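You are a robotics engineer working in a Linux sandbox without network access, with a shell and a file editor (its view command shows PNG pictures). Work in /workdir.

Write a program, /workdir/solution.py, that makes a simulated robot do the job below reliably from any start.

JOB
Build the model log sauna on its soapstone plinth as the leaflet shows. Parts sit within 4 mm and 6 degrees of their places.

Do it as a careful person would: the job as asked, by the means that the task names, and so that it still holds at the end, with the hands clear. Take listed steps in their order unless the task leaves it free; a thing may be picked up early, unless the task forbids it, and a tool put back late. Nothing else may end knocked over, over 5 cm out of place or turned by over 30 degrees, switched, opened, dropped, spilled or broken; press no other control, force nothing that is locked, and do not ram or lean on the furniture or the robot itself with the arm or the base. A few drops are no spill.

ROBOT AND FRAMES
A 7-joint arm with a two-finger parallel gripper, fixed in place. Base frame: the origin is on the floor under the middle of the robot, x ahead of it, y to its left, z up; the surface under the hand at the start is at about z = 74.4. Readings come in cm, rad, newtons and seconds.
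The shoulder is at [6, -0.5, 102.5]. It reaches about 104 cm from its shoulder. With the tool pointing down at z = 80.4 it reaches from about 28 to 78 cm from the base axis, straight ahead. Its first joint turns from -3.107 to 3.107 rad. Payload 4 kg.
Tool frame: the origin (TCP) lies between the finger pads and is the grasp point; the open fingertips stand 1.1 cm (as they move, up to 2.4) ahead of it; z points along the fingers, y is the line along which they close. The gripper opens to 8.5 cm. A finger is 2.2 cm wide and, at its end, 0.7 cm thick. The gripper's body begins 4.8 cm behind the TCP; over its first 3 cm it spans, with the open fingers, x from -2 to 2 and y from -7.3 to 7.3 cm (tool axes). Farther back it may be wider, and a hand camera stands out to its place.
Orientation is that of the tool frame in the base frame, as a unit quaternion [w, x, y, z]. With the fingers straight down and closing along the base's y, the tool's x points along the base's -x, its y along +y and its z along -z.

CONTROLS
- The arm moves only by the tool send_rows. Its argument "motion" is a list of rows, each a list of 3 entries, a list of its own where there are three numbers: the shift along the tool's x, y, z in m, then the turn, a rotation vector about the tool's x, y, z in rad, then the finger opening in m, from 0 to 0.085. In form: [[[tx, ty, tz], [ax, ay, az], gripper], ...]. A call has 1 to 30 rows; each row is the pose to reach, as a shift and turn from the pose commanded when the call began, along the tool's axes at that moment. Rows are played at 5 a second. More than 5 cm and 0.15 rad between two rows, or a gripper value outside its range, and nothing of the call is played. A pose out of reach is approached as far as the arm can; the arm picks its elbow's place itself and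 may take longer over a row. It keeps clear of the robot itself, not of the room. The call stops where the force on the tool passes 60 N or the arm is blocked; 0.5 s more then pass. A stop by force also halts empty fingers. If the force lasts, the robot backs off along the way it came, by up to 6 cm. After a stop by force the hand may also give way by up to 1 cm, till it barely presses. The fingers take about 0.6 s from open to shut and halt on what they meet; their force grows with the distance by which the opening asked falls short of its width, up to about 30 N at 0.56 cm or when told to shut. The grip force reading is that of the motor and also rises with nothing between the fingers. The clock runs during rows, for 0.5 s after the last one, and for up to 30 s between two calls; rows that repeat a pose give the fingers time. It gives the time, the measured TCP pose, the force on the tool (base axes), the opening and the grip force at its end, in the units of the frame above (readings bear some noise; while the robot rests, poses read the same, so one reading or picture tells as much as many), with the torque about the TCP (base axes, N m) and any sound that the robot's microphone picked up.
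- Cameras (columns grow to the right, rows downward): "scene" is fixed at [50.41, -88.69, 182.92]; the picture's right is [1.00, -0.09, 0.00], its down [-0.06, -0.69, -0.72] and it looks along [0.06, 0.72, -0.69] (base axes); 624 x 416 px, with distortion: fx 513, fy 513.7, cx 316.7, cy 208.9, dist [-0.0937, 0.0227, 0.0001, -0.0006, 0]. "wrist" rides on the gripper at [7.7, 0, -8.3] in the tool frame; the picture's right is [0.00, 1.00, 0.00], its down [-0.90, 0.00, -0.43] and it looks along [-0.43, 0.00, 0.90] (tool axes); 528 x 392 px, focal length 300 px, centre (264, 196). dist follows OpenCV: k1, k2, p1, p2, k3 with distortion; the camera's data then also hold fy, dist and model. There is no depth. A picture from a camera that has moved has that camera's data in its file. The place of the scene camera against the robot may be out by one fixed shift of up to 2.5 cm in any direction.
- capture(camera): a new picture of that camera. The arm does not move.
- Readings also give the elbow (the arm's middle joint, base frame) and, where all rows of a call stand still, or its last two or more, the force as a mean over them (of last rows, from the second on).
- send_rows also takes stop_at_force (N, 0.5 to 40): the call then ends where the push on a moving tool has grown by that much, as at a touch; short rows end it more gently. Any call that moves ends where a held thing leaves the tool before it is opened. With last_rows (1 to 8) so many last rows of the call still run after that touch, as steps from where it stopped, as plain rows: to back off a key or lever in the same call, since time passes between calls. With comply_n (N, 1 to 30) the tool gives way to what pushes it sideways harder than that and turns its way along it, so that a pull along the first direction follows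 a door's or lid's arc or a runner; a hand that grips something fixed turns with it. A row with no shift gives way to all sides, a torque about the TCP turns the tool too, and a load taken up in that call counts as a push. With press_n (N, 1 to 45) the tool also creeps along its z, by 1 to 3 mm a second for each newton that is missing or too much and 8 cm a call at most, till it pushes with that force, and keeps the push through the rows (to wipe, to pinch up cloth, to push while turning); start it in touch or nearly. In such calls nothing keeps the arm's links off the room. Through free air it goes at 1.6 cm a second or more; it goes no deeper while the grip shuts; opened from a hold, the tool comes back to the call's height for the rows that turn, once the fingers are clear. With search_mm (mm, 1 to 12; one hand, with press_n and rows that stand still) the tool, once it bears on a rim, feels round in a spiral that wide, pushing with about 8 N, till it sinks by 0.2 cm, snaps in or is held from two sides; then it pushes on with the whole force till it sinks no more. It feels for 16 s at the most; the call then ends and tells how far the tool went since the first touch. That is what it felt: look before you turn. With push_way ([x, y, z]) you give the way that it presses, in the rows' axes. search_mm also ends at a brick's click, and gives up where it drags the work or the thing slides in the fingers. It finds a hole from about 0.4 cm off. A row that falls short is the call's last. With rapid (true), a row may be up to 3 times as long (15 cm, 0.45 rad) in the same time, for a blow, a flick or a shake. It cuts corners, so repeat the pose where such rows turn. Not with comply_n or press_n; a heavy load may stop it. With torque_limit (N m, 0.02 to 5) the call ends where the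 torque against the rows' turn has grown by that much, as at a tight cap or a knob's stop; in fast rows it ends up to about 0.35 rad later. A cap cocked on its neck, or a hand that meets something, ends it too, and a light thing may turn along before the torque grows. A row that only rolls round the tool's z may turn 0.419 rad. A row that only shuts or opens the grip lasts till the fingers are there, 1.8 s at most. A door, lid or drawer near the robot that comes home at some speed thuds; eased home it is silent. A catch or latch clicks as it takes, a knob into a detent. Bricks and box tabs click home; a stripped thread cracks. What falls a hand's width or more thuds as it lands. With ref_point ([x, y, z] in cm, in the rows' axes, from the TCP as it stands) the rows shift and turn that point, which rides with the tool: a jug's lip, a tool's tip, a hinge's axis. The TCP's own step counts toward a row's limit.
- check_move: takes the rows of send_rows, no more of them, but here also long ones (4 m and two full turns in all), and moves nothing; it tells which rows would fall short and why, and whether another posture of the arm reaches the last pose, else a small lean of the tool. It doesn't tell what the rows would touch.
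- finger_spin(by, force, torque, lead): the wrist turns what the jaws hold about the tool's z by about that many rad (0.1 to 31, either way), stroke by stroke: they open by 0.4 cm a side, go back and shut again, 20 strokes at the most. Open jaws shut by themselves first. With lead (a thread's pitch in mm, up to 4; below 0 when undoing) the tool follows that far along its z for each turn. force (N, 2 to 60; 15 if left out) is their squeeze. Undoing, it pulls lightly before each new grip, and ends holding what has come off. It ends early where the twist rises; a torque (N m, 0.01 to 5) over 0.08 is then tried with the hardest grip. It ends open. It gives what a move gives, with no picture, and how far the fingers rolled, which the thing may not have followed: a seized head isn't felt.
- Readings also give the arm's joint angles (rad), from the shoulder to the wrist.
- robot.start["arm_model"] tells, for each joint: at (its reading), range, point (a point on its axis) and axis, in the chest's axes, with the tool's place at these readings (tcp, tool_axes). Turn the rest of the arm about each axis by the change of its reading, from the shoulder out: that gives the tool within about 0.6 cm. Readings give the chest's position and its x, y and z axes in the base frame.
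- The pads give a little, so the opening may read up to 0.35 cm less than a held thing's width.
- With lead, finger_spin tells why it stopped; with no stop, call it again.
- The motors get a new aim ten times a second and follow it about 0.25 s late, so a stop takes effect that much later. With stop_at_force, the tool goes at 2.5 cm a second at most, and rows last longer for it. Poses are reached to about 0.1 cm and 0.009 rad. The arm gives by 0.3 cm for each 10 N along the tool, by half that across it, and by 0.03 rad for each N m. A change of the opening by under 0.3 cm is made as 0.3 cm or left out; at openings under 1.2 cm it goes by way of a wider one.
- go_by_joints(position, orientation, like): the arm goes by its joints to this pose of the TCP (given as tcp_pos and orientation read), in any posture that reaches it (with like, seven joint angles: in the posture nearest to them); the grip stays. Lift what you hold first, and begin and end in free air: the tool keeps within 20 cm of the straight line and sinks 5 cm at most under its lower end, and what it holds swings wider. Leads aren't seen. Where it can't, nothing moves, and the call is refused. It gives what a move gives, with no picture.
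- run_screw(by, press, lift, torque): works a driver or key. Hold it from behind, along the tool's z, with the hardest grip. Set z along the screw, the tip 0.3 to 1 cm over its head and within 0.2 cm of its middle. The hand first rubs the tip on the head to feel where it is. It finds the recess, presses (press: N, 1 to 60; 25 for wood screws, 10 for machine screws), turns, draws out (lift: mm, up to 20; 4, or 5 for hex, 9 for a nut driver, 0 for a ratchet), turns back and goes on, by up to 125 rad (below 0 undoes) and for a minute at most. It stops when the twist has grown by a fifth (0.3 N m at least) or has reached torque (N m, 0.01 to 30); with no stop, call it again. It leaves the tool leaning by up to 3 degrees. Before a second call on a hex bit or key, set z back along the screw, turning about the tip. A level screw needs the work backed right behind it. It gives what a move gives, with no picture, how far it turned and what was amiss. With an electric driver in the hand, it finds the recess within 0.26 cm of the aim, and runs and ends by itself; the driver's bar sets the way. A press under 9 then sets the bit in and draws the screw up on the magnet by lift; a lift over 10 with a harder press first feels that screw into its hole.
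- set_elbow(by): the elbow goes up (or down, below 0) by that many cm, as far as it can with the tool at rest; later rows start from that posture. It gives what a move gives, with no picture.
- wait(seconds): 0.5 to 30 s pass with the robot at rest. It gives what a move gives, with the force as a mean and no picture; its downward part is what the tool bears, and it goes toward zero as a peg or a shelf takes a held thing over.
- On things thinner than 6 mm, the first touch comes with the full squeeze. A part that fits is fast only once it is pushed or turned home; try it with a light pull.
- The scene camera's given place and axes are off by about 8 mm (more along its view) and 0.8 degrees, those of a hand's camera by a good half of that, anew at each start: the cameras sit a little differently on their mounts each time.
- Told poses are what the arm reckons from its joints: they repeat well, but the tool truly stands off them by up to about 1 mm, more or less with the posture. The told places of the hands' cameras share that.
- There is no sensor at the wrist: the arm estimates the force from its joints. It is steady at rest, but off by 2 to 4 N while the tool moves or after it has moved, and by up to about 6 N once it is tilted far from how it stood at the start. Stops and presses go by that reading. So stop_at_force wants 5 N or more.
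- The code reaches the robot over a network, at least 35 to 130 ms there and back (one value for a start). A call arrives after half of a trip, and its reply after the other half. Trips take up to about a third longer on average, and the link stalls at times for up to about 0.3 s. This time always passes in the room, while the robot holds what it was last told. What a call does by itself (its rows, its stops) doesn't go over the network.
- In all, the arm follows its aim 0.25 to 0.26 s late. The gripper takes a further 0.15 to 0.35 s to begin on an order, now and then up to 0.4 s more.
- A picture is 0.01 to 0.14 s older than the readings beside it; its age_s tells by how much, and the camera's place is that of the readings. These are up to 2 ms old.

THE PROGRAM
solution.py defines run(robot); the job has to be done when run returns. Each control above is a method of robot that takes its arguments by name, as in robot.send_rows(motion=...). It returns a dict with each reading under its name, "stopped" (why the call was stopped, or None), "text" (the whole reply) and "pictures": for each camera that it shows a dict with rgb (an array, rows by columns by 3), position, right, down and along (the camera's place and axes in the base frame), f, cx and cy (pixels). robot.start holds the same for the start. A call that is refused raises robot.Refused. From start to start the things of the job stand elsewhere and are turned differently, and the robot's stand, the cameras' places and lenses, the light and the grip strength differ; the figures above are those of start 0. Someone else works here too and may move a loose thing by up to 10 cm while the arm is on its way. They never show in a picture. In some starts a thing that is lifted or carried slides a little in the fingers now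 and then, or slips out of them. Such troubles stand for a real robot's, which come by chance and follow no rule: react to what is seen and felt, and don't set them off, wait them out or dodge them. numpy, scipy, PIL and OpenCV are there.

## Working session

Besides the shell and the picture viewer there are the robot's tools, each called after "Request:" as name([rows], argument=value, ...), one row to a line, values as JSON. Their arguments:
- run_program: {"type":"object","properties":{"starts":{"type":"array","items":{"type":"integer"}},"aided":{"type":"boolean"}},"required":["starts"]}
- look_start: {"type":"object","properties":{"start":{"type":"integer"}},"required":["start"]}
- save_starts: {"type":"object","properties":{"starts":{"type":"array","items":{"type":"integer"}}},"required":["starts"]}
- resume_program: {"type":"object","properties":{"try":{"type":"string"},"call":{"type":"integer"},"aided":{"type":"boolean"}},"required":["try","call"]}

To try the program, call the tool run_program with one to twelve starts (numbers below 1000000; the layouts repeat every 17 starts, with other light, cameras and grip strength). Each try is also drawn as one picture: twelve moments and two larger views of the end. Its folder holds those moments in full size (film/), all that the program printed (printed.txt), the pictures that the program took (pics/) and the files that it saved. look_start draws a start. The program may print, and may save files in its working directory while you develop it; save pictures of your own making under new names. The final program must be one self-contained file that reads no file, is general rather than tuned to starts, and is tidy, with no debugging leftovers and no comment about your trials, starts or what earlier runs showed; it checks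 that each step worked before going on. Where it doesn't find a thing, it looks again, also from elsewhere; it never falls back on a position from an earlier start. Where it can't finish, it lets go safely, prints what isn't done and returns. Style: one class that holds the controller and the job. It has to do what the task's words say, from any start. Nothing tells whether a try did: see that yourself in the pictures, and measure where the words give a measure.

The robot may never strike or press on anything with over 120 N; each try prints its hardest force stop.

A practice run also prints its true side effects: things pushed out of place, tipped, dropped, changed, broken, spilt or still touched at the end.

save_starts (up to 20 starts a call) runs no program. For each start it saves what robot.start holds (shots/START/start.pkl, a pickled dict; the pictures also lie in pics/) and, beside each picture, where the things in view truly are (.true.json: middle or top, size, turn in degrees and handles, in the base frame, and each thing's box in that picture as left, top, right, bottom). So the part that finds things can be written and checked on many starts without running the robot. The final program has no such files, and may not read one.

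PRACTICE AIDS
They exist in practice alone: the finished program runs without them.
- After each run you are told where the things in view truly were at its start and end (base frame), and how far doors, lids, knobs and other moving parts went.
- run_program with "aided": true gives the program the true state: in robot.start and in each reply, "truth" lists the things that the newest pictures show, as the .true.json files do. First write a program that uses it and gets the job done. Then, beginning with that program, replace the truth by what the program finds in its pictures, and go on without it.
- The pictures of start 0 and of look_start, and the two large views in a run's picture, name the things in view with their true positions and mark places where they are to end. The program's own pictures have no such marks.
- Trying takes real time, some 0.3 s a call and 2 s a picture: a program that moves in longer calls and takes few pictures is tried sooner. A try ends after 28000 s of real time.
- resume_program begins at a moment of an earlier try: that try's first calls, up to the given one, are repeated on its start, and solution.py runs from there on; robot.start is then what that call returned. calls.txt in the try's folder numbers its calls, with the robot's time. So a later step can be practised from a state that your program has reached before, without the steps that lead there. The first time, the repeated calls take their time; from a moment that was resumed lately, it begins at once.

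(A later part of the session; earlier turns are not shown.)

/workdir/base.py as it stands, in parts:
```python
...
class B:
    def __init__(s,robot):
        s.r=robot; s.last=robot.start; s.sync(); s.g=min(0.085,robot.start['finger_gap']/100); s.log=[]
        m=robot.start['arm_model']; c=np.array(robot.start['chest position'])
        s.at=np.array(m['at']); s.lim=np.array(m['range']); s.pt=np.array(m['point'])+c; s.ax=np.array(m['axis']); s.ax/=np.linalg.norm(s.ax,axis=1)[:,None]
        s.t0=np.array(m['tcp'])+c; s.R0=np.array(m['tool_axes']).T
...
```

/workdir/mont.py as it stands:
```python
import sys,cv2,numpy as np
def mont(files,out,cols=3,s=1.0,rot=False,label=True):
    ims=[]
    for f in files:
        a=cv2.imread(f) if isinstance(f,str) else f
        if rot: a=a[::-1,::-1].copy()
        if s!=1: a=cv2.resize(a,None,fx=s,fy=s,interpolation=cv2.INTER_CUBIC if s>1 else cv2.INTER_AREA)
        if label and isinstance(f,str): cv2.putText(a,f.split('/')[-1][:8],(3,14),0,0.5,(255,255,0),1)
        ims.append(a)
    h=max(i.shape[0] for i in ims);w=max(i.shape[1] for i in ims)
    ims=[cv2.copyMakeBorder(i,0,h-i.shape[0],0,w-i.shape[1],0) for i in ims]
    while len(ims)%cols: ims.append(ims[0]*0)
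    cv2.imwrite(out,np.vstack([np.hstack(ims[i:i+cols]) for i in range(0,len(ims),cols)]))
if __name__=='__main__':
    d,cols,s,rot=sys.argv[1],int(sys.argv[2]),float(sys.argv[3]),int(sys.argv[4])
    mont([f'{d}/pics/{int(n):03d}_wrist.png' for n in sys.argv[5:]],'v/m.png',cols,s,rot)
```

View /workdir/v/m.png

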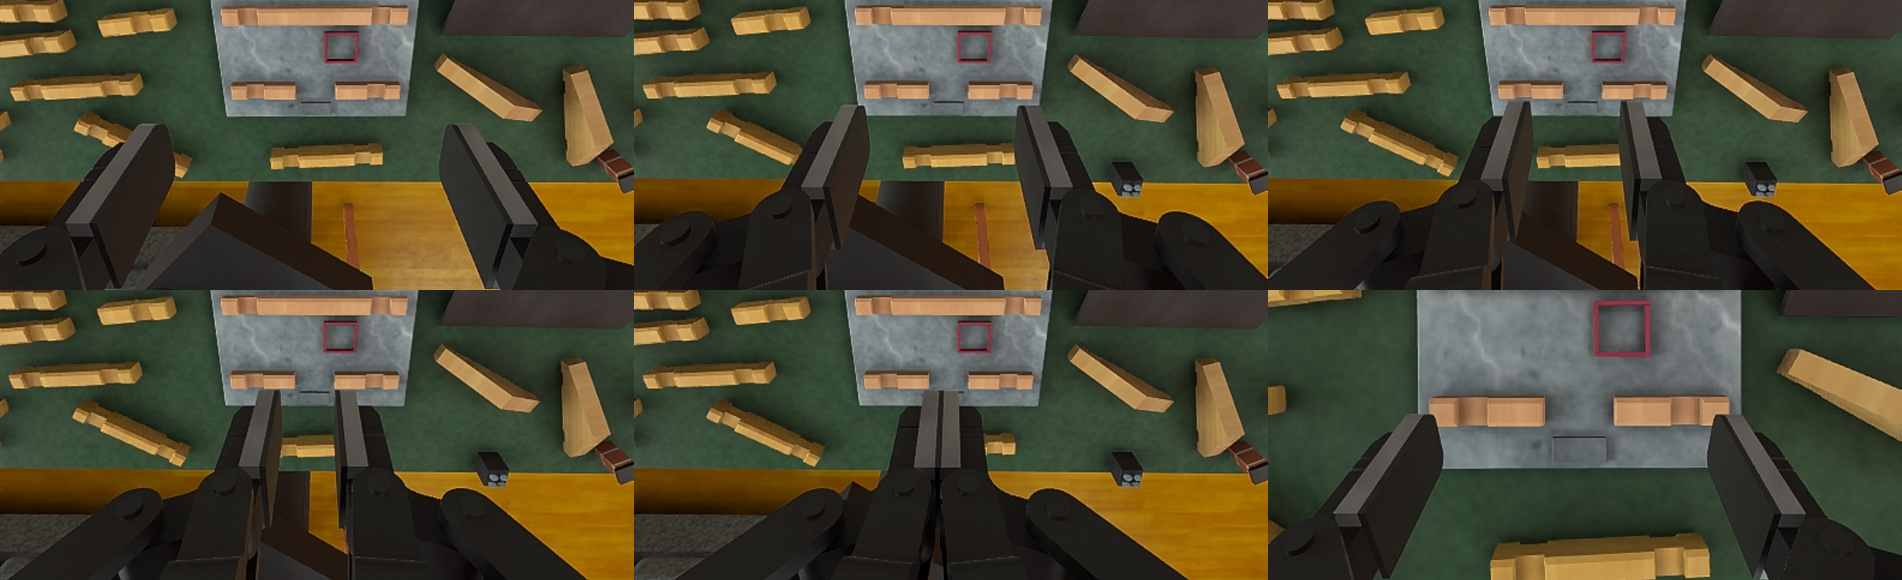

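```bash
cd /workdir; mkdir -p src; cat > src/a_core.py <<'E'
import itertools
from types import SimpleNamespace

import cv2
import numpy as np
from scipy import ndimage
from scipy.spatial import ConvexHull
from scipy.spatial.transform import Rotation

# ---------------------------------------------------------------- poses


def pose(at=(0, 0, 0), turn=(0, 0, 0)):
    """4 x 4 pose from a position and a rotation vector or matrix."""
    T = np.eye(4)
    T[:3, :3] = turn if np.ndim(turn) == 2 else cv2.Rodrigues(np.array(turn, float))[0]
    T[:3, 3] = at
    return T


def spin(axis, degrees):
    return pose(turn=np.eye(3)["xyz".index(axis)] * np.radians(degrees))


def inv(T):
    return pose(-T[:3, :3].T @ T[:3, 3], T[:3, :3].T)


def apply(T, points):
    return np.asarray(points, float) @ T[:3, :3].T + T[:3, 3]


def raised(T, by):
    return pose((0, 0, by)) @ T


def rotvec(R):
    return Rotation.from_matrix(R[:3, :3]).as_rotvec()


def heading(T):
    return np.degrees(np.arctan2(T[1, 0], T[0, 0]))


def apart(A, B):
    """Distance (cm) and angle (degrees) between two poses."""
    return np.linalg.norm(A[:3, 3] - B[:3, 3]), np.degrees(np.linalg.norm(rotvec(inv(A) @ B)))


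def between(A, B, share):
    turn = pose(turn=rotvec(inv(A) @ B) * share)[:3, :3]
    return pose(A[:3, 3] + (B[:3, 3] - A[:3, 3]) * share, A[:3, :3] @ turn)


# ---------------------------------------------------------------- solids made of convex pieces


def box(x, y, z):
    """Corners of a box; each side is a (low, high) pair or a half width."""
    return np.array(list(itertools.product(*[s if np.ndim(s) else (-s, s) for s in (x, y, z)])), float)


def face_planes(pieces):
    """The planes of each piece, padded to one length with planes that exclude nothing."""
    sets = [np.unique(ConvexHull(v).equations.round(5) + 0.0, axis=0) for v in pieces]
    planes = np.tile([0, 0, 0, -1e3], (len(sets), max(map(len, sets)), 1))
    for row, found in zip(planes, sets):
        row[:len(found)] = found
    return planes.astype(np.float32)


def plane_heights(planes, points):
    flat = planes.reshape(-1, 4)
    return (np.float32(points) @ flat[:, :3].T + flat[:, 3]).reshape(-1, *planes.shape[:2])


def distance(planes, points):
    """Lower bound on the distance of points from a solid, below 0 inside."""
    return plane_heights(planes, points).max(2).min(1)


def ray_entries(planes, eye, points):
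    """For the rays eye -> point, the share of the way at which each piece is entered (inf: missed)."""
    start = plane_heights(planes, [eye])
    slope = plane_heights(planes, points) - start
    with np.errstate(divide="ignore", invalid="ignore"):
        cross = -start / slope
    enter = np.where(slope < 0, cross, 0).max(2)
    leave = np.where(slope >= 0, cross, np.inf).min(2)
    return np.where((enter < leave) & (leave > 0), enter, np.inf)


def creases(vertices):
    """The edges of a convex piece: two corner indices and the normals of the two faces."""
    hull = ConvexHull(vertices)
    for a, others in enumerate(hull.neighbors):
        for b in others:
            if a < b and hull.equations[a, :3] @ hull.equations[b, :3] < 0.97:
                i, j = sorted(set(hull.simplices[a]) & set(hull.simplices[b]))
                yield i, j, hull.equations[a, :3], hull.equations[b, :3]


def edge_samples(pieces, planes, spacing=0.25):
    """Points on the edges that show on the outside of a solid: place, direction, two normals, piece."""
    rows = []
    for index, v in enumerate(pieces):
        for i, j, n1, n2 in creases(v):
            length = np.linalg.norm(v[j] - v[i])
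            if length < 0.45:
                continue
            count = int(round(min(length, 2 * np.sqrt(length)) / spacing))
            share = (np.arange(count) + 0.75) / (count + 0.5)
            way = (v[j] - v[i]) / length
            at = v[i] + share[:, None] * (v[j] - v[i])
            bare, walled = [], []
            for n, other in ((n1, n2), (n2, n1)):
                out = other - n * (other @ n)
                out *= 0.03 / np.linalg.norm(out)
                bare.append(distance(planes, at + 0.02 * n - out) > 0)
                walled.append(distance(planes, at + 0.02 * n + out) < 0)
            shows = bare[0] & bare[1] | bare[0] & walled[0] | bare[1] & walled[1]
            rows += [np.r_[p, way, n1, n2, index, i, j, s] for p, s in zip(at[shows], share[shows])]
    return np.array(rows)
E
cat > geofit.py <<'E'
import pickle,sys,json,os
exec(open('src/a_core.py').read())
from mont import mont
np.set_printoptions(precision=3,suppress=True,linewidth=200)
MOUNT=pose((7.70,0,-8.28),np.array([[0,1,0],[-0.9027,0,-0.4303],[-0.4303,0,0.9027]]).T)
def tip(g): return 1.1+5.715*(np.sqrt(1-(g/11.43-0.103)**2)-0.768)
def bar(x0,x1,w,z0,z1,c,cz,e0,e1,bottom=True):
    v=[box((x0,x1),w,(z0+(cz if bottom else 0),z1-cz)),box((x0+e0,x1-e1),w-c,(z1,))]
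    if bottom: v.append(box((x0+e0,x1-e1),w-c,(z0,)))
    return np.vstack(v)
def logp(D,x0,x1,ns,z0=0,half=False):
    H=D['H'];w=D['w'];n=D['nw'];out=[];a=x0;e=D['e0']
    if half: lo,hi=z0,z0+D['sill']
    else: lo,hi=0,H
    for c in ns:
        out+=[bar(a,c-n,w,lo,hi,D['c'],D['cz'],e,D['e'],not half),box((c-n,c+n),w,(lo+(0 if half else D['nd']),hi-D['nd']))]; a=c+n;e=D['e']
    return out+[bar(a,x1,w,lo,hi,D['c'],D['cz'],e,D['e0'],not half)]
def ring(o,i,z): return [box(o,(i,o),z),box(o,(-o,-i),z),box((i,o),i,z),box((-o,-i),i,z)]
def build(kind,D,gap=0):
    if kind=='short': return logp(D,-D['Ls'],D['Ls'],[-D['Y'],D['Y']])
    if kind=='long': return logp(D,-D['Ll'],D['Ll'],[-D['X'],D['X']])
    if kind=='stub': return logp(D,-D['Lb'],D['Lb'],[D['bn']])
    if kind=='plinth':
        f=D['floor'];Y=np.array([0,D['Y'],0])
        return [box(D['px'],(D['py0'],D['py1']),(0,f))]+[v+Y for v in logp(D,-D['Ll'],D['Ll'],[-D['X'],D['X']],f,1)]+[v-Y for v in logp(D,-D['Ll'],-D['gap'],[-D['X']],f,1)+logp(D,D['gap'],D['Ll'],[D['X']],f,1)]+[v+[D['sx'],D['sy'],0] for v in ring(D['ro'],D['ri'],(f,f+D['rh']))]+[box(D['tx'],(D['ty0'],D['ty1']),(f,f+D['th']))]
    if kind=='stove': return [box(D['vx'],D['vy'],(0,D['vh']))]
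    if kind=='chim': return [box(D['cw'],D['cw'],(0,D['ch'])),box(D['cc'],D['cc'],(D['ch'],D['ct']))]
    if kind=='door':
        o=[box(D['d0'],D['dl'],(0,D['dh']))]
        for s in(1,-1):
            o.append(box((D['d0'],D['d1']),D['di'],(0,D['dh']))*[s,1,1])
            for t in(1,-1): o.append(np.vstack([box((D['d0'],D['d2']),(D['di'],D['do']),(D['dc'],D['dt']-D['dc'])),box((D['d0'],D['d2']),(D['dk'],D['do']),(0,D['dt']))])*[s,t,1])
        return o
    if kind=='gable':
        w=D['w'];L=D['Lg'];nd=D['gnd'];n=D['nw'];Y=D['Y']
        o=[np.vstack([box(L,w,(nd,D['ge'])),box((0,),w,(D['gh'],))])]
        for a,b,e0,e1 in((-L,-Y-n,D['e0'],D['e']),(-Y+n,Y-n,D['e'],D['e']),(Y+n,L,D['e'],D['e0'])):
            o.append(np.vstack([box((a,b),w,(D['cz'],nd)),box((a+e0,b-e1),w-D['c'],(0,))]))
        return o
    if kind=='roof':
        a=np.radians(D['ra']);u=np.array([0,np.sin(a),np.cos(a)])*D['rt'];o=[]
        low=np.vstack([box(D['rl'],(D['rw'],),(0,)),box(D['rl'],(0,),(D['rw']*np.tan(a),))])
        for s in(1,-1): o.append(np.vstack([low,low+u])*[1,s,1])
        z=D['rw']*np.tan(a)
        o.append(box(D['bl'],D['bw'],(z+0.05,D['bh'])))
        o.append(box(D['ko'],D['ko'],(z-0.7,D['kf'])))
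        return o+ring(D['ko'],D['ki'],(D['kf'],D['kh']))
    if kind=='fingers':
        t=tip(gap)+D['ft']+D['ft2']*(tip(gap)-1.1)
        return [box(D['fw'],(gap/2+D['fg'],gap/2+D['fg']+D['fk']),(t-D['fl'],t))*[1,s,1] for s in(1,-1)]
def hand(gap):
    t=tip(gap);g=gap/2;o=[]
    for s in(1,-1):
        o.append(np.vstack([box(1.2,(g-.1,g+.85),(t+.15,)),box(1.2,(g-.1,g+1.6),(t-.9,t-3.8))])*[1,s,1])
        o.append(np.vstack([box(1.6,(g-.1,g+2.4),(t-3.2,)),box(2.1,(g-.1,g+5.5),(t-4.2,)),box(2.1,(0,7.5),(-7,))])*[1,s,1])
    return face_planes(o)
D=dict(H=2.5,w=.9,nw=1.05,nd=.65,c=.3,cz=.3,e=.15,e0=.05,sill=1.25,Ls=7,Ll=9.5,Lb=3.6,bn=1.1,X=7,Y=4.5,floor=1.4,px=10.8,py0=-8.3,py1=8.2,gap=2.3,sx=2.6,sy=.7,ro=1.9,ri=1.55,rh=.4,tx=1.8,ty0=-8,ty1=-6.2,th=.3,
 vx=1.3,vy=1.3,vh=3,cw=1,ch=3.4,cc=1.2,ct=3.8,d0=1.6,d1=2.1,d2=2.9,dl=.5,dh=6.1,di=1.0,do=1.3,dk=1.15,dc=.4,dt=6.4,Lg=7,gnd=.65,ge=1.7,gh=5.9,ra=31,rt=.4,rl=9.7,rw=7.5,bl=9.7,bw=.6,bh=6.3,ko=1.5,ki=1.2,kf=6.4,kh=7.6,ft=0,ft2=0,fw=1.1,fg=0,fk=.7,fl=3.75,f=299.5,k1=0,cx=0,cy=0,table=74.8,bias=0)
for i in range(6): D['m%d'%i]=0
def setobj(n,x,y,a): D[n+'.x']=x;D[n+'.y']=y;D[n+'.a']=a
def mkview(l):
    p=l['pic'];T=pose(p['position'],np.array([p['right'],p['down'],p['along']]).T)
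    return SimpleNamespace(cam=T,tool=T@inv(MOUNT),gap=l['last']['finger_gap'],rgb=p['rgb'],img=cv2.GaussianBlur(np.sqrt(p['rgb'].astype(np.float32))*16,(0,0),.6))
def cam(v,D): return v.cam@pose([D['m0'],D['m1'],D['m2']],np.radians([D['m3'],D['m4'],D['m5']]))
def opose(n,D,v): return v.tool if n=='fingers' else pose((D[n+'.x'],D[n+'.y'],D['table']))@spin('z',D[n+'.a'])
def prj(c,D):
    n=c[:,:2]/c[:,2:]; n=n*(1+D['k1']*(n**2).sum(1,keepdims=True)); return n*D['f']+[263.5+D['cx'],195.5+D['cy']]
kd=lambda n:n.rstrip('0123456789')
def pts(n,D,v,E,cache):
    key=(kd(n),v.gap if n=='fingers' else 0)
    if key not in cache:
        P=build(kd(n),D,v.gap); cache[key]=(np.vstack(P),np.cumsum([0]+[len(p) for p in P]))
    V,o=cache[key];b=o[E[:,12].astype(int)];s=E[:,15:]
    return prj(apply(inv(cam(v,D))@opose(n,D,v),V[b+E[:,13].astype(int)]*(1-s)+V[b+E[:,14].astype(int)]*s),D)
def vis(n,v,objs,S):
    if n=='fingers':
        P=build(n,D,v.gap);pl=face_planes(P);E=edge_samples(P,pl,.12)
        E=E[(np.abs(E[:,1])<v.gap/2+.5)|(E[:,0]>.9)]
    else: pl,E=S[kd(n)]
    C=cam(v,D);T=opose(n,D,v);c=apply(inv(C)@T,E[:,:3]);uv=prj(c,D)
    ok=(c[:,2]>3)&(c[:,2]<45)&(uv[:,0]>8)&(uv[:,0]<520)&(uv[:,1]>8)&(uv[:,1]<384)
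    E=E[ok]
    if len(E)==0: return None
    W=apply(T,E[:,:3]);ok=np.ones(len(E),bool)
    occ=[(pl,T)] if n=='fingers' else [(S[kd(o)][0],opose(o,D,v)) for o in objs if o!='fingers']+[(hand(v.gap),v.tool)]
    for p,O in occ:
        q=p.copy();q[...,3]+=0.004
        ok&=ray_entries(q,apply(inv(O),C[:3,3]),apply(inv(O),W)).min(1)>0.999
    E=E[ok]
    if len(E)<5: return None
    M=inv(C)@T;uv=prj(apply(M,E[:,:3]),D);t=prj(apply(M,E[:,:3]+E[:,3:6]*.05),D)-uv;t/=np.linalg.norm(t,axis=1)[:,None]
    return E,uv,t
def search(v,uv,t,k):
    nv=t[:,::-1]*[1,-1];s=np.arange(-k-1,k+1.01,.5)
    g=uv[:,None,None]+nv[:,None,None]*s[None,:,None,None]+t[:,None,None]*np.array([-1.3,0,1.3])[None,None,:,None]
    g=g.reshape(len(uv),-1,2).astype(np.float32)
    I=cv2.remap(v.img,g[...,0],g[...,1],cv2.INTER_CUBIC,borderMode=cv2.BORDER_REPLICATE).reshape(len(uv),len(s),3,3).mean(2)
    dI=I[:,2:]-I[:,:-2];G=np.linalg.norm(dI,axis=2);a,b,c=G[:,:-2],G[:,1:-1],G[:,2:];s=s[2:-2]
    sc=np.where((b>=a)&(b>c),np.minimum(b,25)*np.exp(-.5*(s/(k*.7))**2),0);j=sc.argmax(1);i=np.arange(len(uv))
    a,b,c=a[i,j],b[i,j],c[i,j]
    off=s[j]+.25*(a-c)/np.minimum(a-2*b+c,-1e-6)
    w=np.clip((b-3)/12,0,1)*(sc[i,j]>0)
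    return nv,np.where(w>0,off,0),w,np.sign(dI[i,j+1].sum(1))
def shapes(objs):
    S={}
    for k in set(map(kd,objs))-{'fingers'}:
        P=build(k,D);pl=face_planes(P);S[k]=(pl,edge_samples(P,pl))
    return S
def fit(V,names,objs,free,ks,prior=0.3,verbose=True):
    for k in ks:
        S=shapes(objs);obs=[]
        for vi,v in enumerate(V):
            for n in names:
                r=vis(n,v,objs,S)
                if r is None: continue
                E,uv,t=r;nv,off,w,sg=search(v,uv,t,k)
                if n=='fingers' and v.gap>8: w=w*.1
                obs.append((n,v,E,nv,(uv*nv).sum(1)+off,w,sg,vi))
        def res(D):
            c={};return np.concatenate([(pts(n,D,v,E,c)*nv).sum(1)-d+sg*D['bias'] for n,v,E,nv,d,w,sg,_ in obs])
        w0=np.concatenate([o[5] for o in obs]);r=res(D)
        J=np.stack([(res({**D,p:D[p]+1e-3})-r)/1e-3 for p in free],1);x=np.zeros(len(free))
        for it in range(12):
            e=r+J@x;w=w0/(1+(e/max(.3,k*.5*.75**it))**2)
            A=J.T@(J*w[:,None])+np.eye(len(free))*prior;x=-np.linalg.solve(A,J.T@(w*r))
        for p,d in zip(free,x): D[p]+=float(d)
    if verbose:
        print(names,'med',np.median(np.abs(e[w0>.5])).round(3),' '.join('%s=%.3f'%(p,D[p]) for p in free))
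    return obs
def draw(v,objs,focus=None,size=620,pad=15):
    S=shapes(objs);U={n:vis(n,v,objs,S) for n in objs}
    x0,y0,x1,y1=0,0,528,392
    if focus and U[focus] is not None:
        uv=U[focus][1];x0,y0=np.maximum(uv.min(0)-pad,0).astype(int);x1,y1=(uv.max(0)+pad).astype(int)
    a=v.rgb[y0:y1,x0:x1,::-1];s=min(size/a.shape[1],size*.75/a.shape[0]);a=cv2.resize(a,None,fx=s,fy=s,interpolation=cv2.INTER_CUBIC)
    for n in objs:
        if U[n] is not None:
            for p in U[n][1]: cv2.circle(a,tuple(np.round(((p-[x0,y0]+.5)*s-.5)*8).astype(int)),7,(255,0,255) if n!='fingers' else (0,255,255),-1,cv2.LINE_AA,3)
    return a
L=pickle.load(open('runs/005_start30/log.pkl','rb'));V=[mkview(l) for l in L[:40]]
xya=lambda n:[n+'.x',n+'.y',n+'.a'];M=['m%d'%i for i in range(6)]
def save(): json.dump(D,open('dims.json','w'))
def load(): D.update(json.load(open('dims.json')))
E
python3 - <<'E'
exec(open('geofit.py').read())
setobj('plinth',49.1,28,-50);setobj('short',38.9,17.8,-47);setobj('stub',54.4,45.7,66);setobj('gable',58.6,9.6,-79);setobj('gable2',62.6,-1.9,58);setobj('door',70.1,-8.5,72)
O=['plinth','short','stub','gable','gable2','door','fingers']
fit(V,['short','stub','gable','gable2','door','fingers'],O,M,[14,10,7,5,3])
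fit(V[:8],['plinth'],O,xya('plinth')+'py0 py1 px Y sx sy gap X'.split(),[8,6,4,3])
save()
mont([draw(V[0],O,'plinth'),draw(V[6],O,'plinth'),draw(V[17],O,'stub'),draw(V[33],O,'gable'),draw(V[27],O,'door'),draw(V[9],O,'fingers')],'v/m.png',3)
E
```

```text
['short', 'stub', 'gable', 'gable2', 'door', 'fingers'] med 0.43 m0=0.340 m1=0.026 m2=0.492 m3=-0.054 m4=-0.110 m5=0.010
['plinth'] med 0.345 plinth.x=49.261 plinth.y=28.206 plinth.a=-49.911 py0=-8.434 py1=7.929 px=10.761 Y=4.508 sx=2.804 sy=0.833 gap=2.280 X=6.904
```

View /workdir/v/m.png

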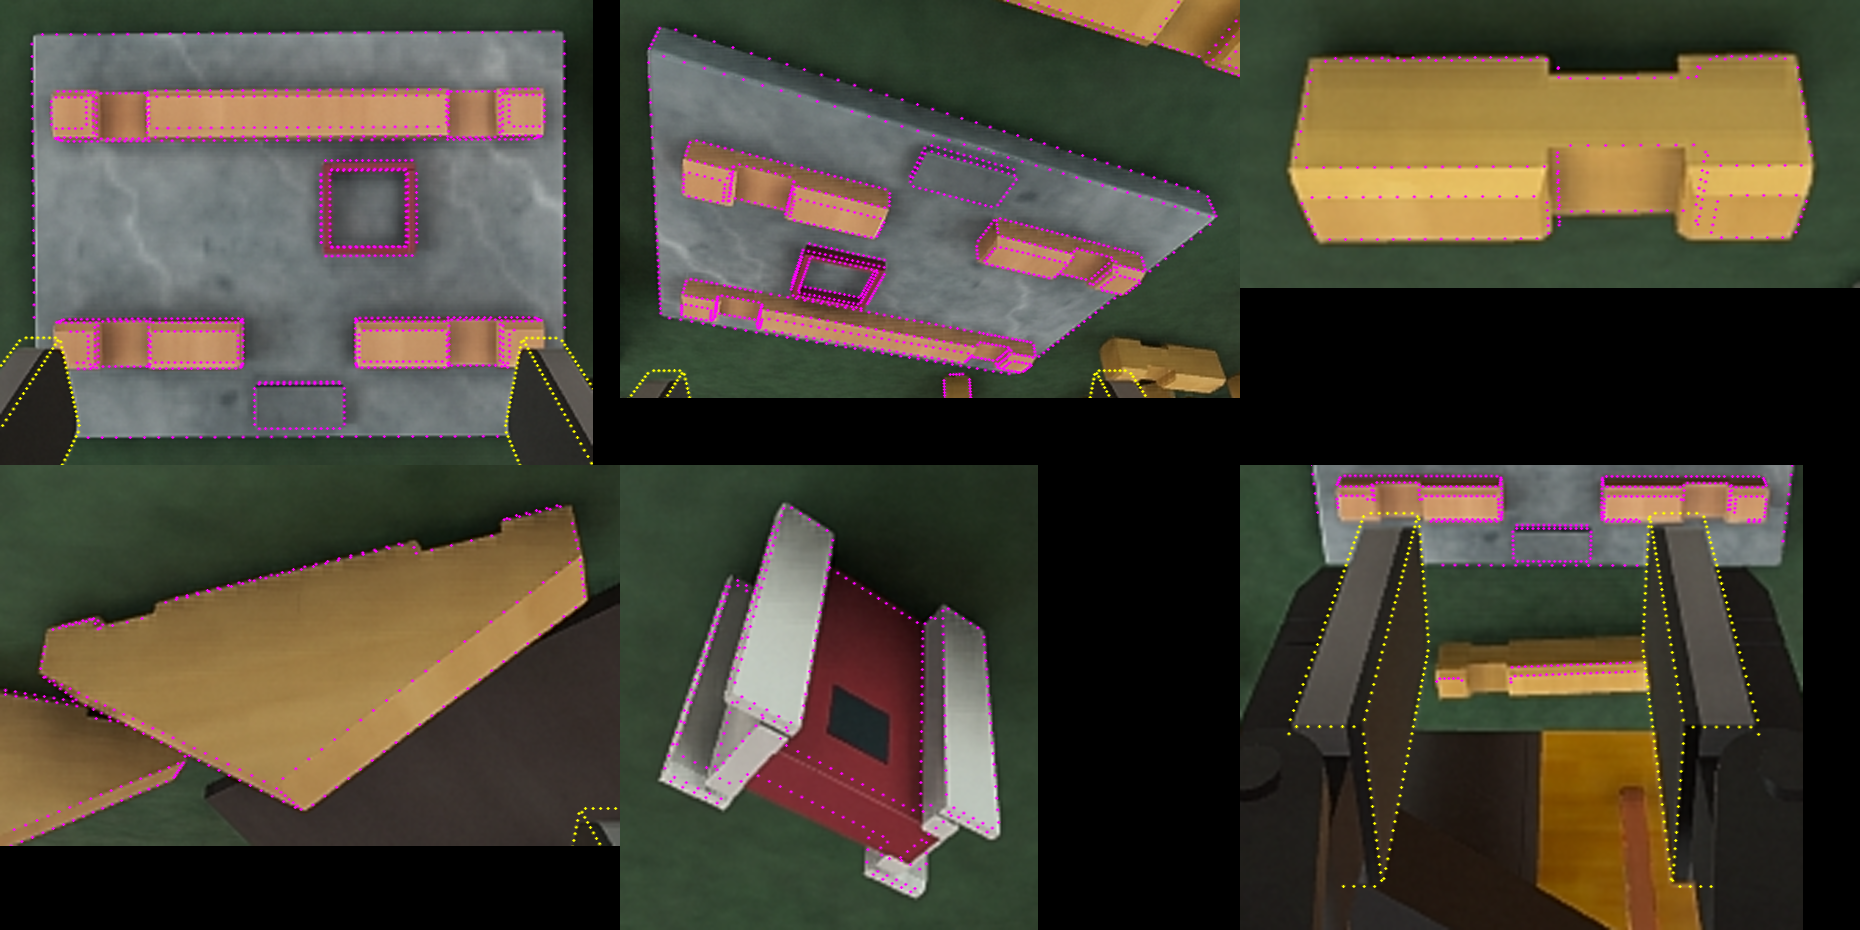

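```bash
cd /workdir; python3 - <<'E'
exec(open('geofit.py').read())
load()
O=['plinth','short','stub','gable','gable2','door','fingers']
P=sum([xya(n) for n in O[:-1]],[])
D['bn']=1.0;D['nw']=1.0;D['X']=6.9;D['dh']=6.3
fit(V,O[:-1],O,M+P+'table py0 py1 px Y sx sy gap X bn nw floor'.split(),[3,2.5])
fit(V,O[:-1],O,M+P+'table py0 py1 px Y sx sy gap X bn nw floor H w nd c cz e e0 sill Ls Ll Lb ro ri rh tx ty0 ty1 th d0 d1 d2 dl dh di do dk dt Lg gnd ge gh bias'.split(),[2.5,2,1.5])
def hit(v,uv,z):
    C=cam(v,D);d=C[:3,:3]@[(uv[0]-263.5)/299.5,(uv[1]-195.5)/299.5,1];return C[:3,3]+d*(z+D['table']-C[2,3])/d[2]
def c1(x,y): return (527-(164+x/1.6),391-(96+y/1.6))
def c2(x,y): return (527-(70+(x-620)/1.55),391-(50+(y-455)/1.55))
def sq(n,v,pp,z):
    q=np.array([hit(v,p,z) for p in pp]);d=q[1]-q[0]+q[2]-q[3];print(n,q.mean(0),np.linalg.norm(q-np.roll(q,1,0),axis=1));setobj(n,*q.mean(0)[:2],np.degrees(np.arctan2(d[1],d[0])))
sq('stove',V[18],[c1(146,116),c1(193,170),c1(140,218),c1(91,165)],3)
sq('chim',V[23],[c1(124,99),c1(194,118),c1(173,181),c1(97,160)],3.8)
sq('roof',V[35],[c2(711,608),c2(1023,505),c2(1110,757),c2(799,866)],0.3)
save()
O+=['stove','chim','roof']
mont([draw(V[21],O,'stove'),draw(V[24],O,'chim'),draw(V[35],O,'roof'),draw(V[37],O,'roof'),draw(V[39],O,'roof'),draw(V[28],O,'door')],'v/m.png',3)
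E
```

```text
['plinth', 'short', 'stub', 'gable', 'gable2', 'door'] med 0.297 m0=0.379 m1=0.039 m2=0.477 m3=-0.083 m4=-0.180 m5=-0.042 plinth.x=49.262 plinth.y=28.197 plinth.a=-49.897 short.x=38.921 short.y=17.797 short.a=-46.876 stub.x=54.362 stub.y=45.695 stub.a=66.307 gable.x=58.566 gable.y=9.656 gable.a=-79.398 gable2.x=62.601 gable2.y=-1.838 gable2.a=57.660 door.x=70.049 door.y=-8.512 door.a=71.722 table=74.839 py0=-8.414 py1=7.938 px=10.747 Y=4.497 sx=2.786 sy=0.839 gap=2.278 X=6.806 bn=0.924 nw=0.956 floor=1.429
['plinth', 'short', 'stub', 'gable', 'gable2', 'door'] med 0.191 m0=0.381 m1=0.028 m2=0.484 m3=-0.093 m4=-0.183 m5=-0.040 plinth.x=49.262 plinth.y=28.198 plinth.a=-49.892 short.x=38.920 short.y=17.807 short.a=-46.897 stub.x=54.363 stub.y=45.707 stub.a=66.290 gable.x=58.565 gable.y=9.656 gable.a=-79.419 gable2.x=62.601 gable2.y=-1.837 gable2.a=57.643 door.x=70.056 door.y=-8.512 door.a=71.871 table=74.854 py0=-8.419 py1=7.940 px=10.749 Y=4.496 sx=2.800 sy=0.798 gap=2.283 X=6.800 bn=0.912 nw=0.975 floor=1.368 H=2.518 w=0.904 nd=0.615 c=0.305 cz=0.280 e=0.102 e0=0.107 sill=1.288 Ls=7.005 Ll=9.500 Lb=3.621 ro=1.809 ri=1.526 rh=0.594 tx=1.749 ty0=-7.989 ty1=-6.336 th=0.393 d0=1.596 d1=2.195 d2=2.901 dl=0.592 dh=6.418 di=0.960 do=1.328 dk=1.085 dt=6.449 Lg=7.003 gnd=0.591 ge=1.662 gh=5.854 bias=-0.104
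stove [50.303 -1.036 77.854] [2.765 2.721 2.6   2.661]
chim [ 61.273 -11.44   78.654] [2.634 2.677 2.596 2.734]
roof [72.158 16.124 75.154] [16.574 20.088 16.288 20.015]
```

View /workdir/v/m.png

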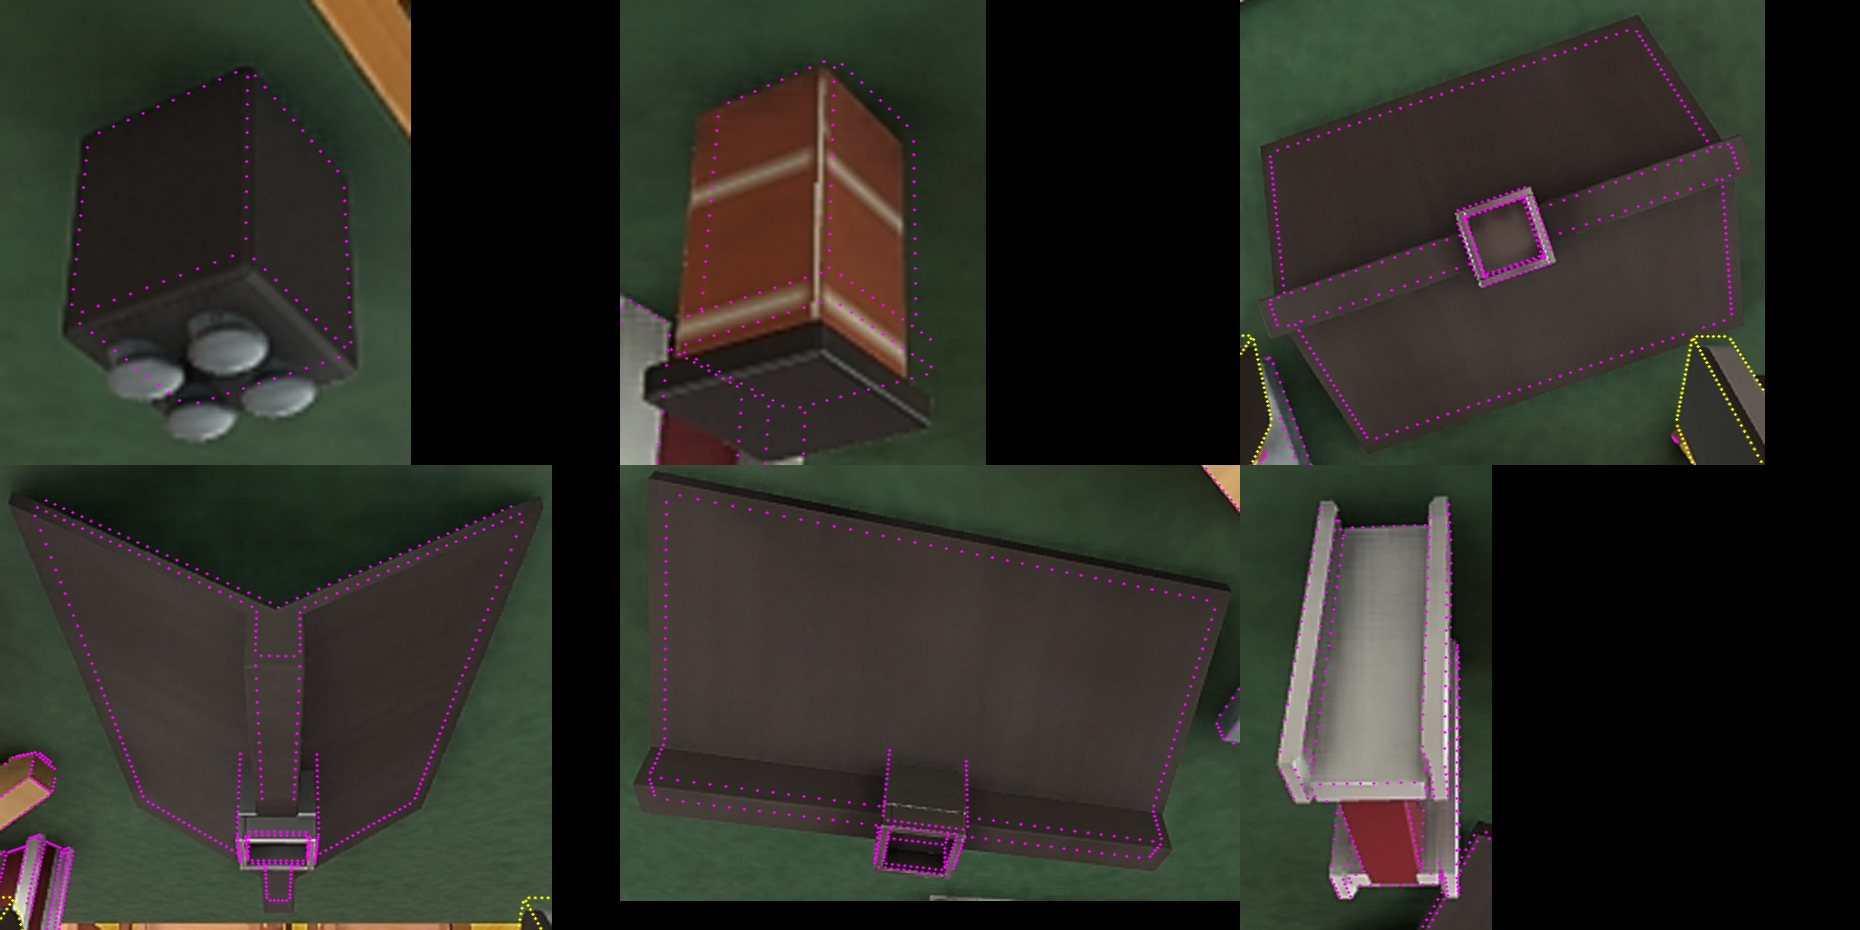

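```bash
cd /workdir; python3 - <<'E'
exec(open('geofit.py').read())
load()
O=['plinth','short','stub','gable','gable2','door','stove','chim','roof','fingers']
D.update(vh=3.4,ch=4.0,ct=4.4,cc=1.25,rl=10.1,bl=10.1,rw=8.05,ra=30,bw=.7,bh=6.7,kh=7.9,kf=6.7,ko=1.4,ki=1.15)
fit(V[18:26],['stove','chim'],O,xya('stove')+xya('chim'),[6,4,3])
fit(V[18:32],['stove','chim'],O,xya('stove')+xya('chim')+'vx vy vh cw ch cc ct'.split(),[4,3,2,1.5])
fit(V[33:],['roof'],O,xya('roof')+'rl bl rw ra bw bh kh ko ki rt'.split(),[5,4,3,2,1.5],prior=.03)
D.update(ft=-.35,fl=3.6,fk=.65)
fit(V,['fingers'],O,'ft ft2 fw fg fk fl'.split(),[6,4,3,2])
P=sum([xya(n) for n in O[:-1]],[])
G='table py0 py1 px Y sx sy gap X bn nw floor H w nd c cz e e0 sill Ls Ll Lb ro ri rh tx ty0 ty1 th d0 d1 d2 dl dh di do dk dt Lg gnd ge gh bias vx vy vh cw ch cc ct rl bl rw ra bw bh kh ko ki rt'.split()
fit(V,O[:-1],O,M+P+G,[1.5,1.5]); save()
mont([draw(V[21],O,'stove'),draw(V[24],O,'chim'),draw(V[9],O,'fingers'),draw(V[37],O,'roof'),draw(V[39],O,'roof'),draw(V[11],O,'fingers')],'v/m.png',3)
fit(V,O[:-1],O,M+['table','f','k1','cx','cy']+P[:3],[1.5,1.5])
load()
for i in [0,1,2,3,4,5,6,7,13,16,22,33]:
    load(); m=np.array([D[k] for k in M]); fit([V[i]],O[:-1],O,M[:3],[2,1.5],verbose=False); print(i,V[i].cam[:3,:3]@(np.array([D[k] for k in M])-m)[:3])
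E
```

```text
['stove', 'chim'] med 0.631 stove.x=50.369 stove.y=-1.086 stove.a=41.182 chim.x=61.541 chim.y=-11.504 chim.a=71.491
['stove', 'chim'] med 0.31 stove.x=50.315 stove.y=-1.061 stove.a=40.318 chim.x=61.617 chim.y=-11.472 chim.a=70.541 vx=1.365 vy=1.363 vh=3.285 cw=1.067 ch=3.996 cc=1.317 ct=4.443
['roof'] med 0.202 roof.x=72.154 roof.y=16.079 roof.a=129.049 rl=9.988 bl=9.982 rw=7.843 ra=30.880 bw=0.771 bh=6.862 kh=7.846 ko=1.472 ki=1.193 rt=0.701
['fingers'] med 0.862 ft=-0.011 ft2=-0.011 fw=1.222 fg=0.024 fk=0.576 fl=3.940
['plinth', 'short', 'stub', 'gable', 'gable2', 'door', 'stove', 'chim', 'roof'] med 0.205 m0=0.380 m1=0.032 m2=0.484 m3=-0.086 m4=-0.181 m5=-0.041 plinth.x=49.263 plinth.y=28.198 plinth.a=-49.888 short.x=38.921 short.y=17.807 short.a=-46.897 stub.x=54.363 stub.y=45.707 stub.a=66.295 gable.x=58.565 gable.y=9.656 gable.a=-79.418 gable2.x=62.601 gable2.y=-1.836 gable2.a=57.641 door.x=70.055 door.y=-8.512 door.a=71.873 stove.x=50.315 stove.y=-1.062 stove.a=40.541 chim.x=61.615 chim.y=-11.474 chim.a=70.165 roof.x=72.159 roof.y=16.078 roof.a=129.051 table=74.868 py0=-8.423 py1=7.941 px=10.749 Y=4.495 sx=2.800 sy=0.798 gap=2.282 X=6.799 bn=0.912 nw=0.974 floor=1.354 H=2.501 w=0.905 nd=0.610 c=0.305 cz=0.271 e=0.101 e0=0.104 sill=1.283 Ls=7.005 Ll=9.500 Lb=3.621 ro=1.808 ri=1.526 rh=0.593 tx=1.746 ty0=-7.988 ty1=-6.338 th=0.388 d0=1.595 d1=2.198 d2=2.902 dl=0.593 dh=6.405 di=0.959 do=1.329 dk=1.085 dt=6.437 Lg=7.004 gnd=0.578 ge=1.648 gh=5.841 bias=-0.094 vx=1.365 vy=1.364 vh=3.272 cw=1.067 ch=3.987 cc=1.315 ct=4.434 rl=9.985 bl=9.980 rw=7.907 ra=31.591 bw=0.773 bh=6.854 kh=7.834 ko=1.472 ki=1.200 rt=0.607
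['plinth', 'short', 'stub', 'gable', 'gable2', 'door', 'stove', 'chim', 'roof'] med 0.204 m0=0.382 m1=0.031 m2=0.469 m3=-0.119 m4=-0.156 m5=-0.042 table=74.866 f=299.715 k1=-0.000 cx=0.171 cy=0.186 plinth.x=49.262 plinth.y=28.199 plinth.a=-49.887
0 [-0.001  0.     0.011]
1 [-0.016 -0.004 -0.006]
2 [ 0.01  -0.018  0.019]
3 [ 0.014 -0.001  0.013]
4 [ 0.004 -0.023 -0.   ]
5 [ 0.001  0.023 -0.005]
6 [0.007 0.016 0.003]
7 [0.016 0.004 0.024]
13 [ 0.016 -0.02  -0.003]
16 [0.012 0.008 0.019]
22 [0.    0.018 0.014]
33 [ 0.016  0.004 -0.017]
```

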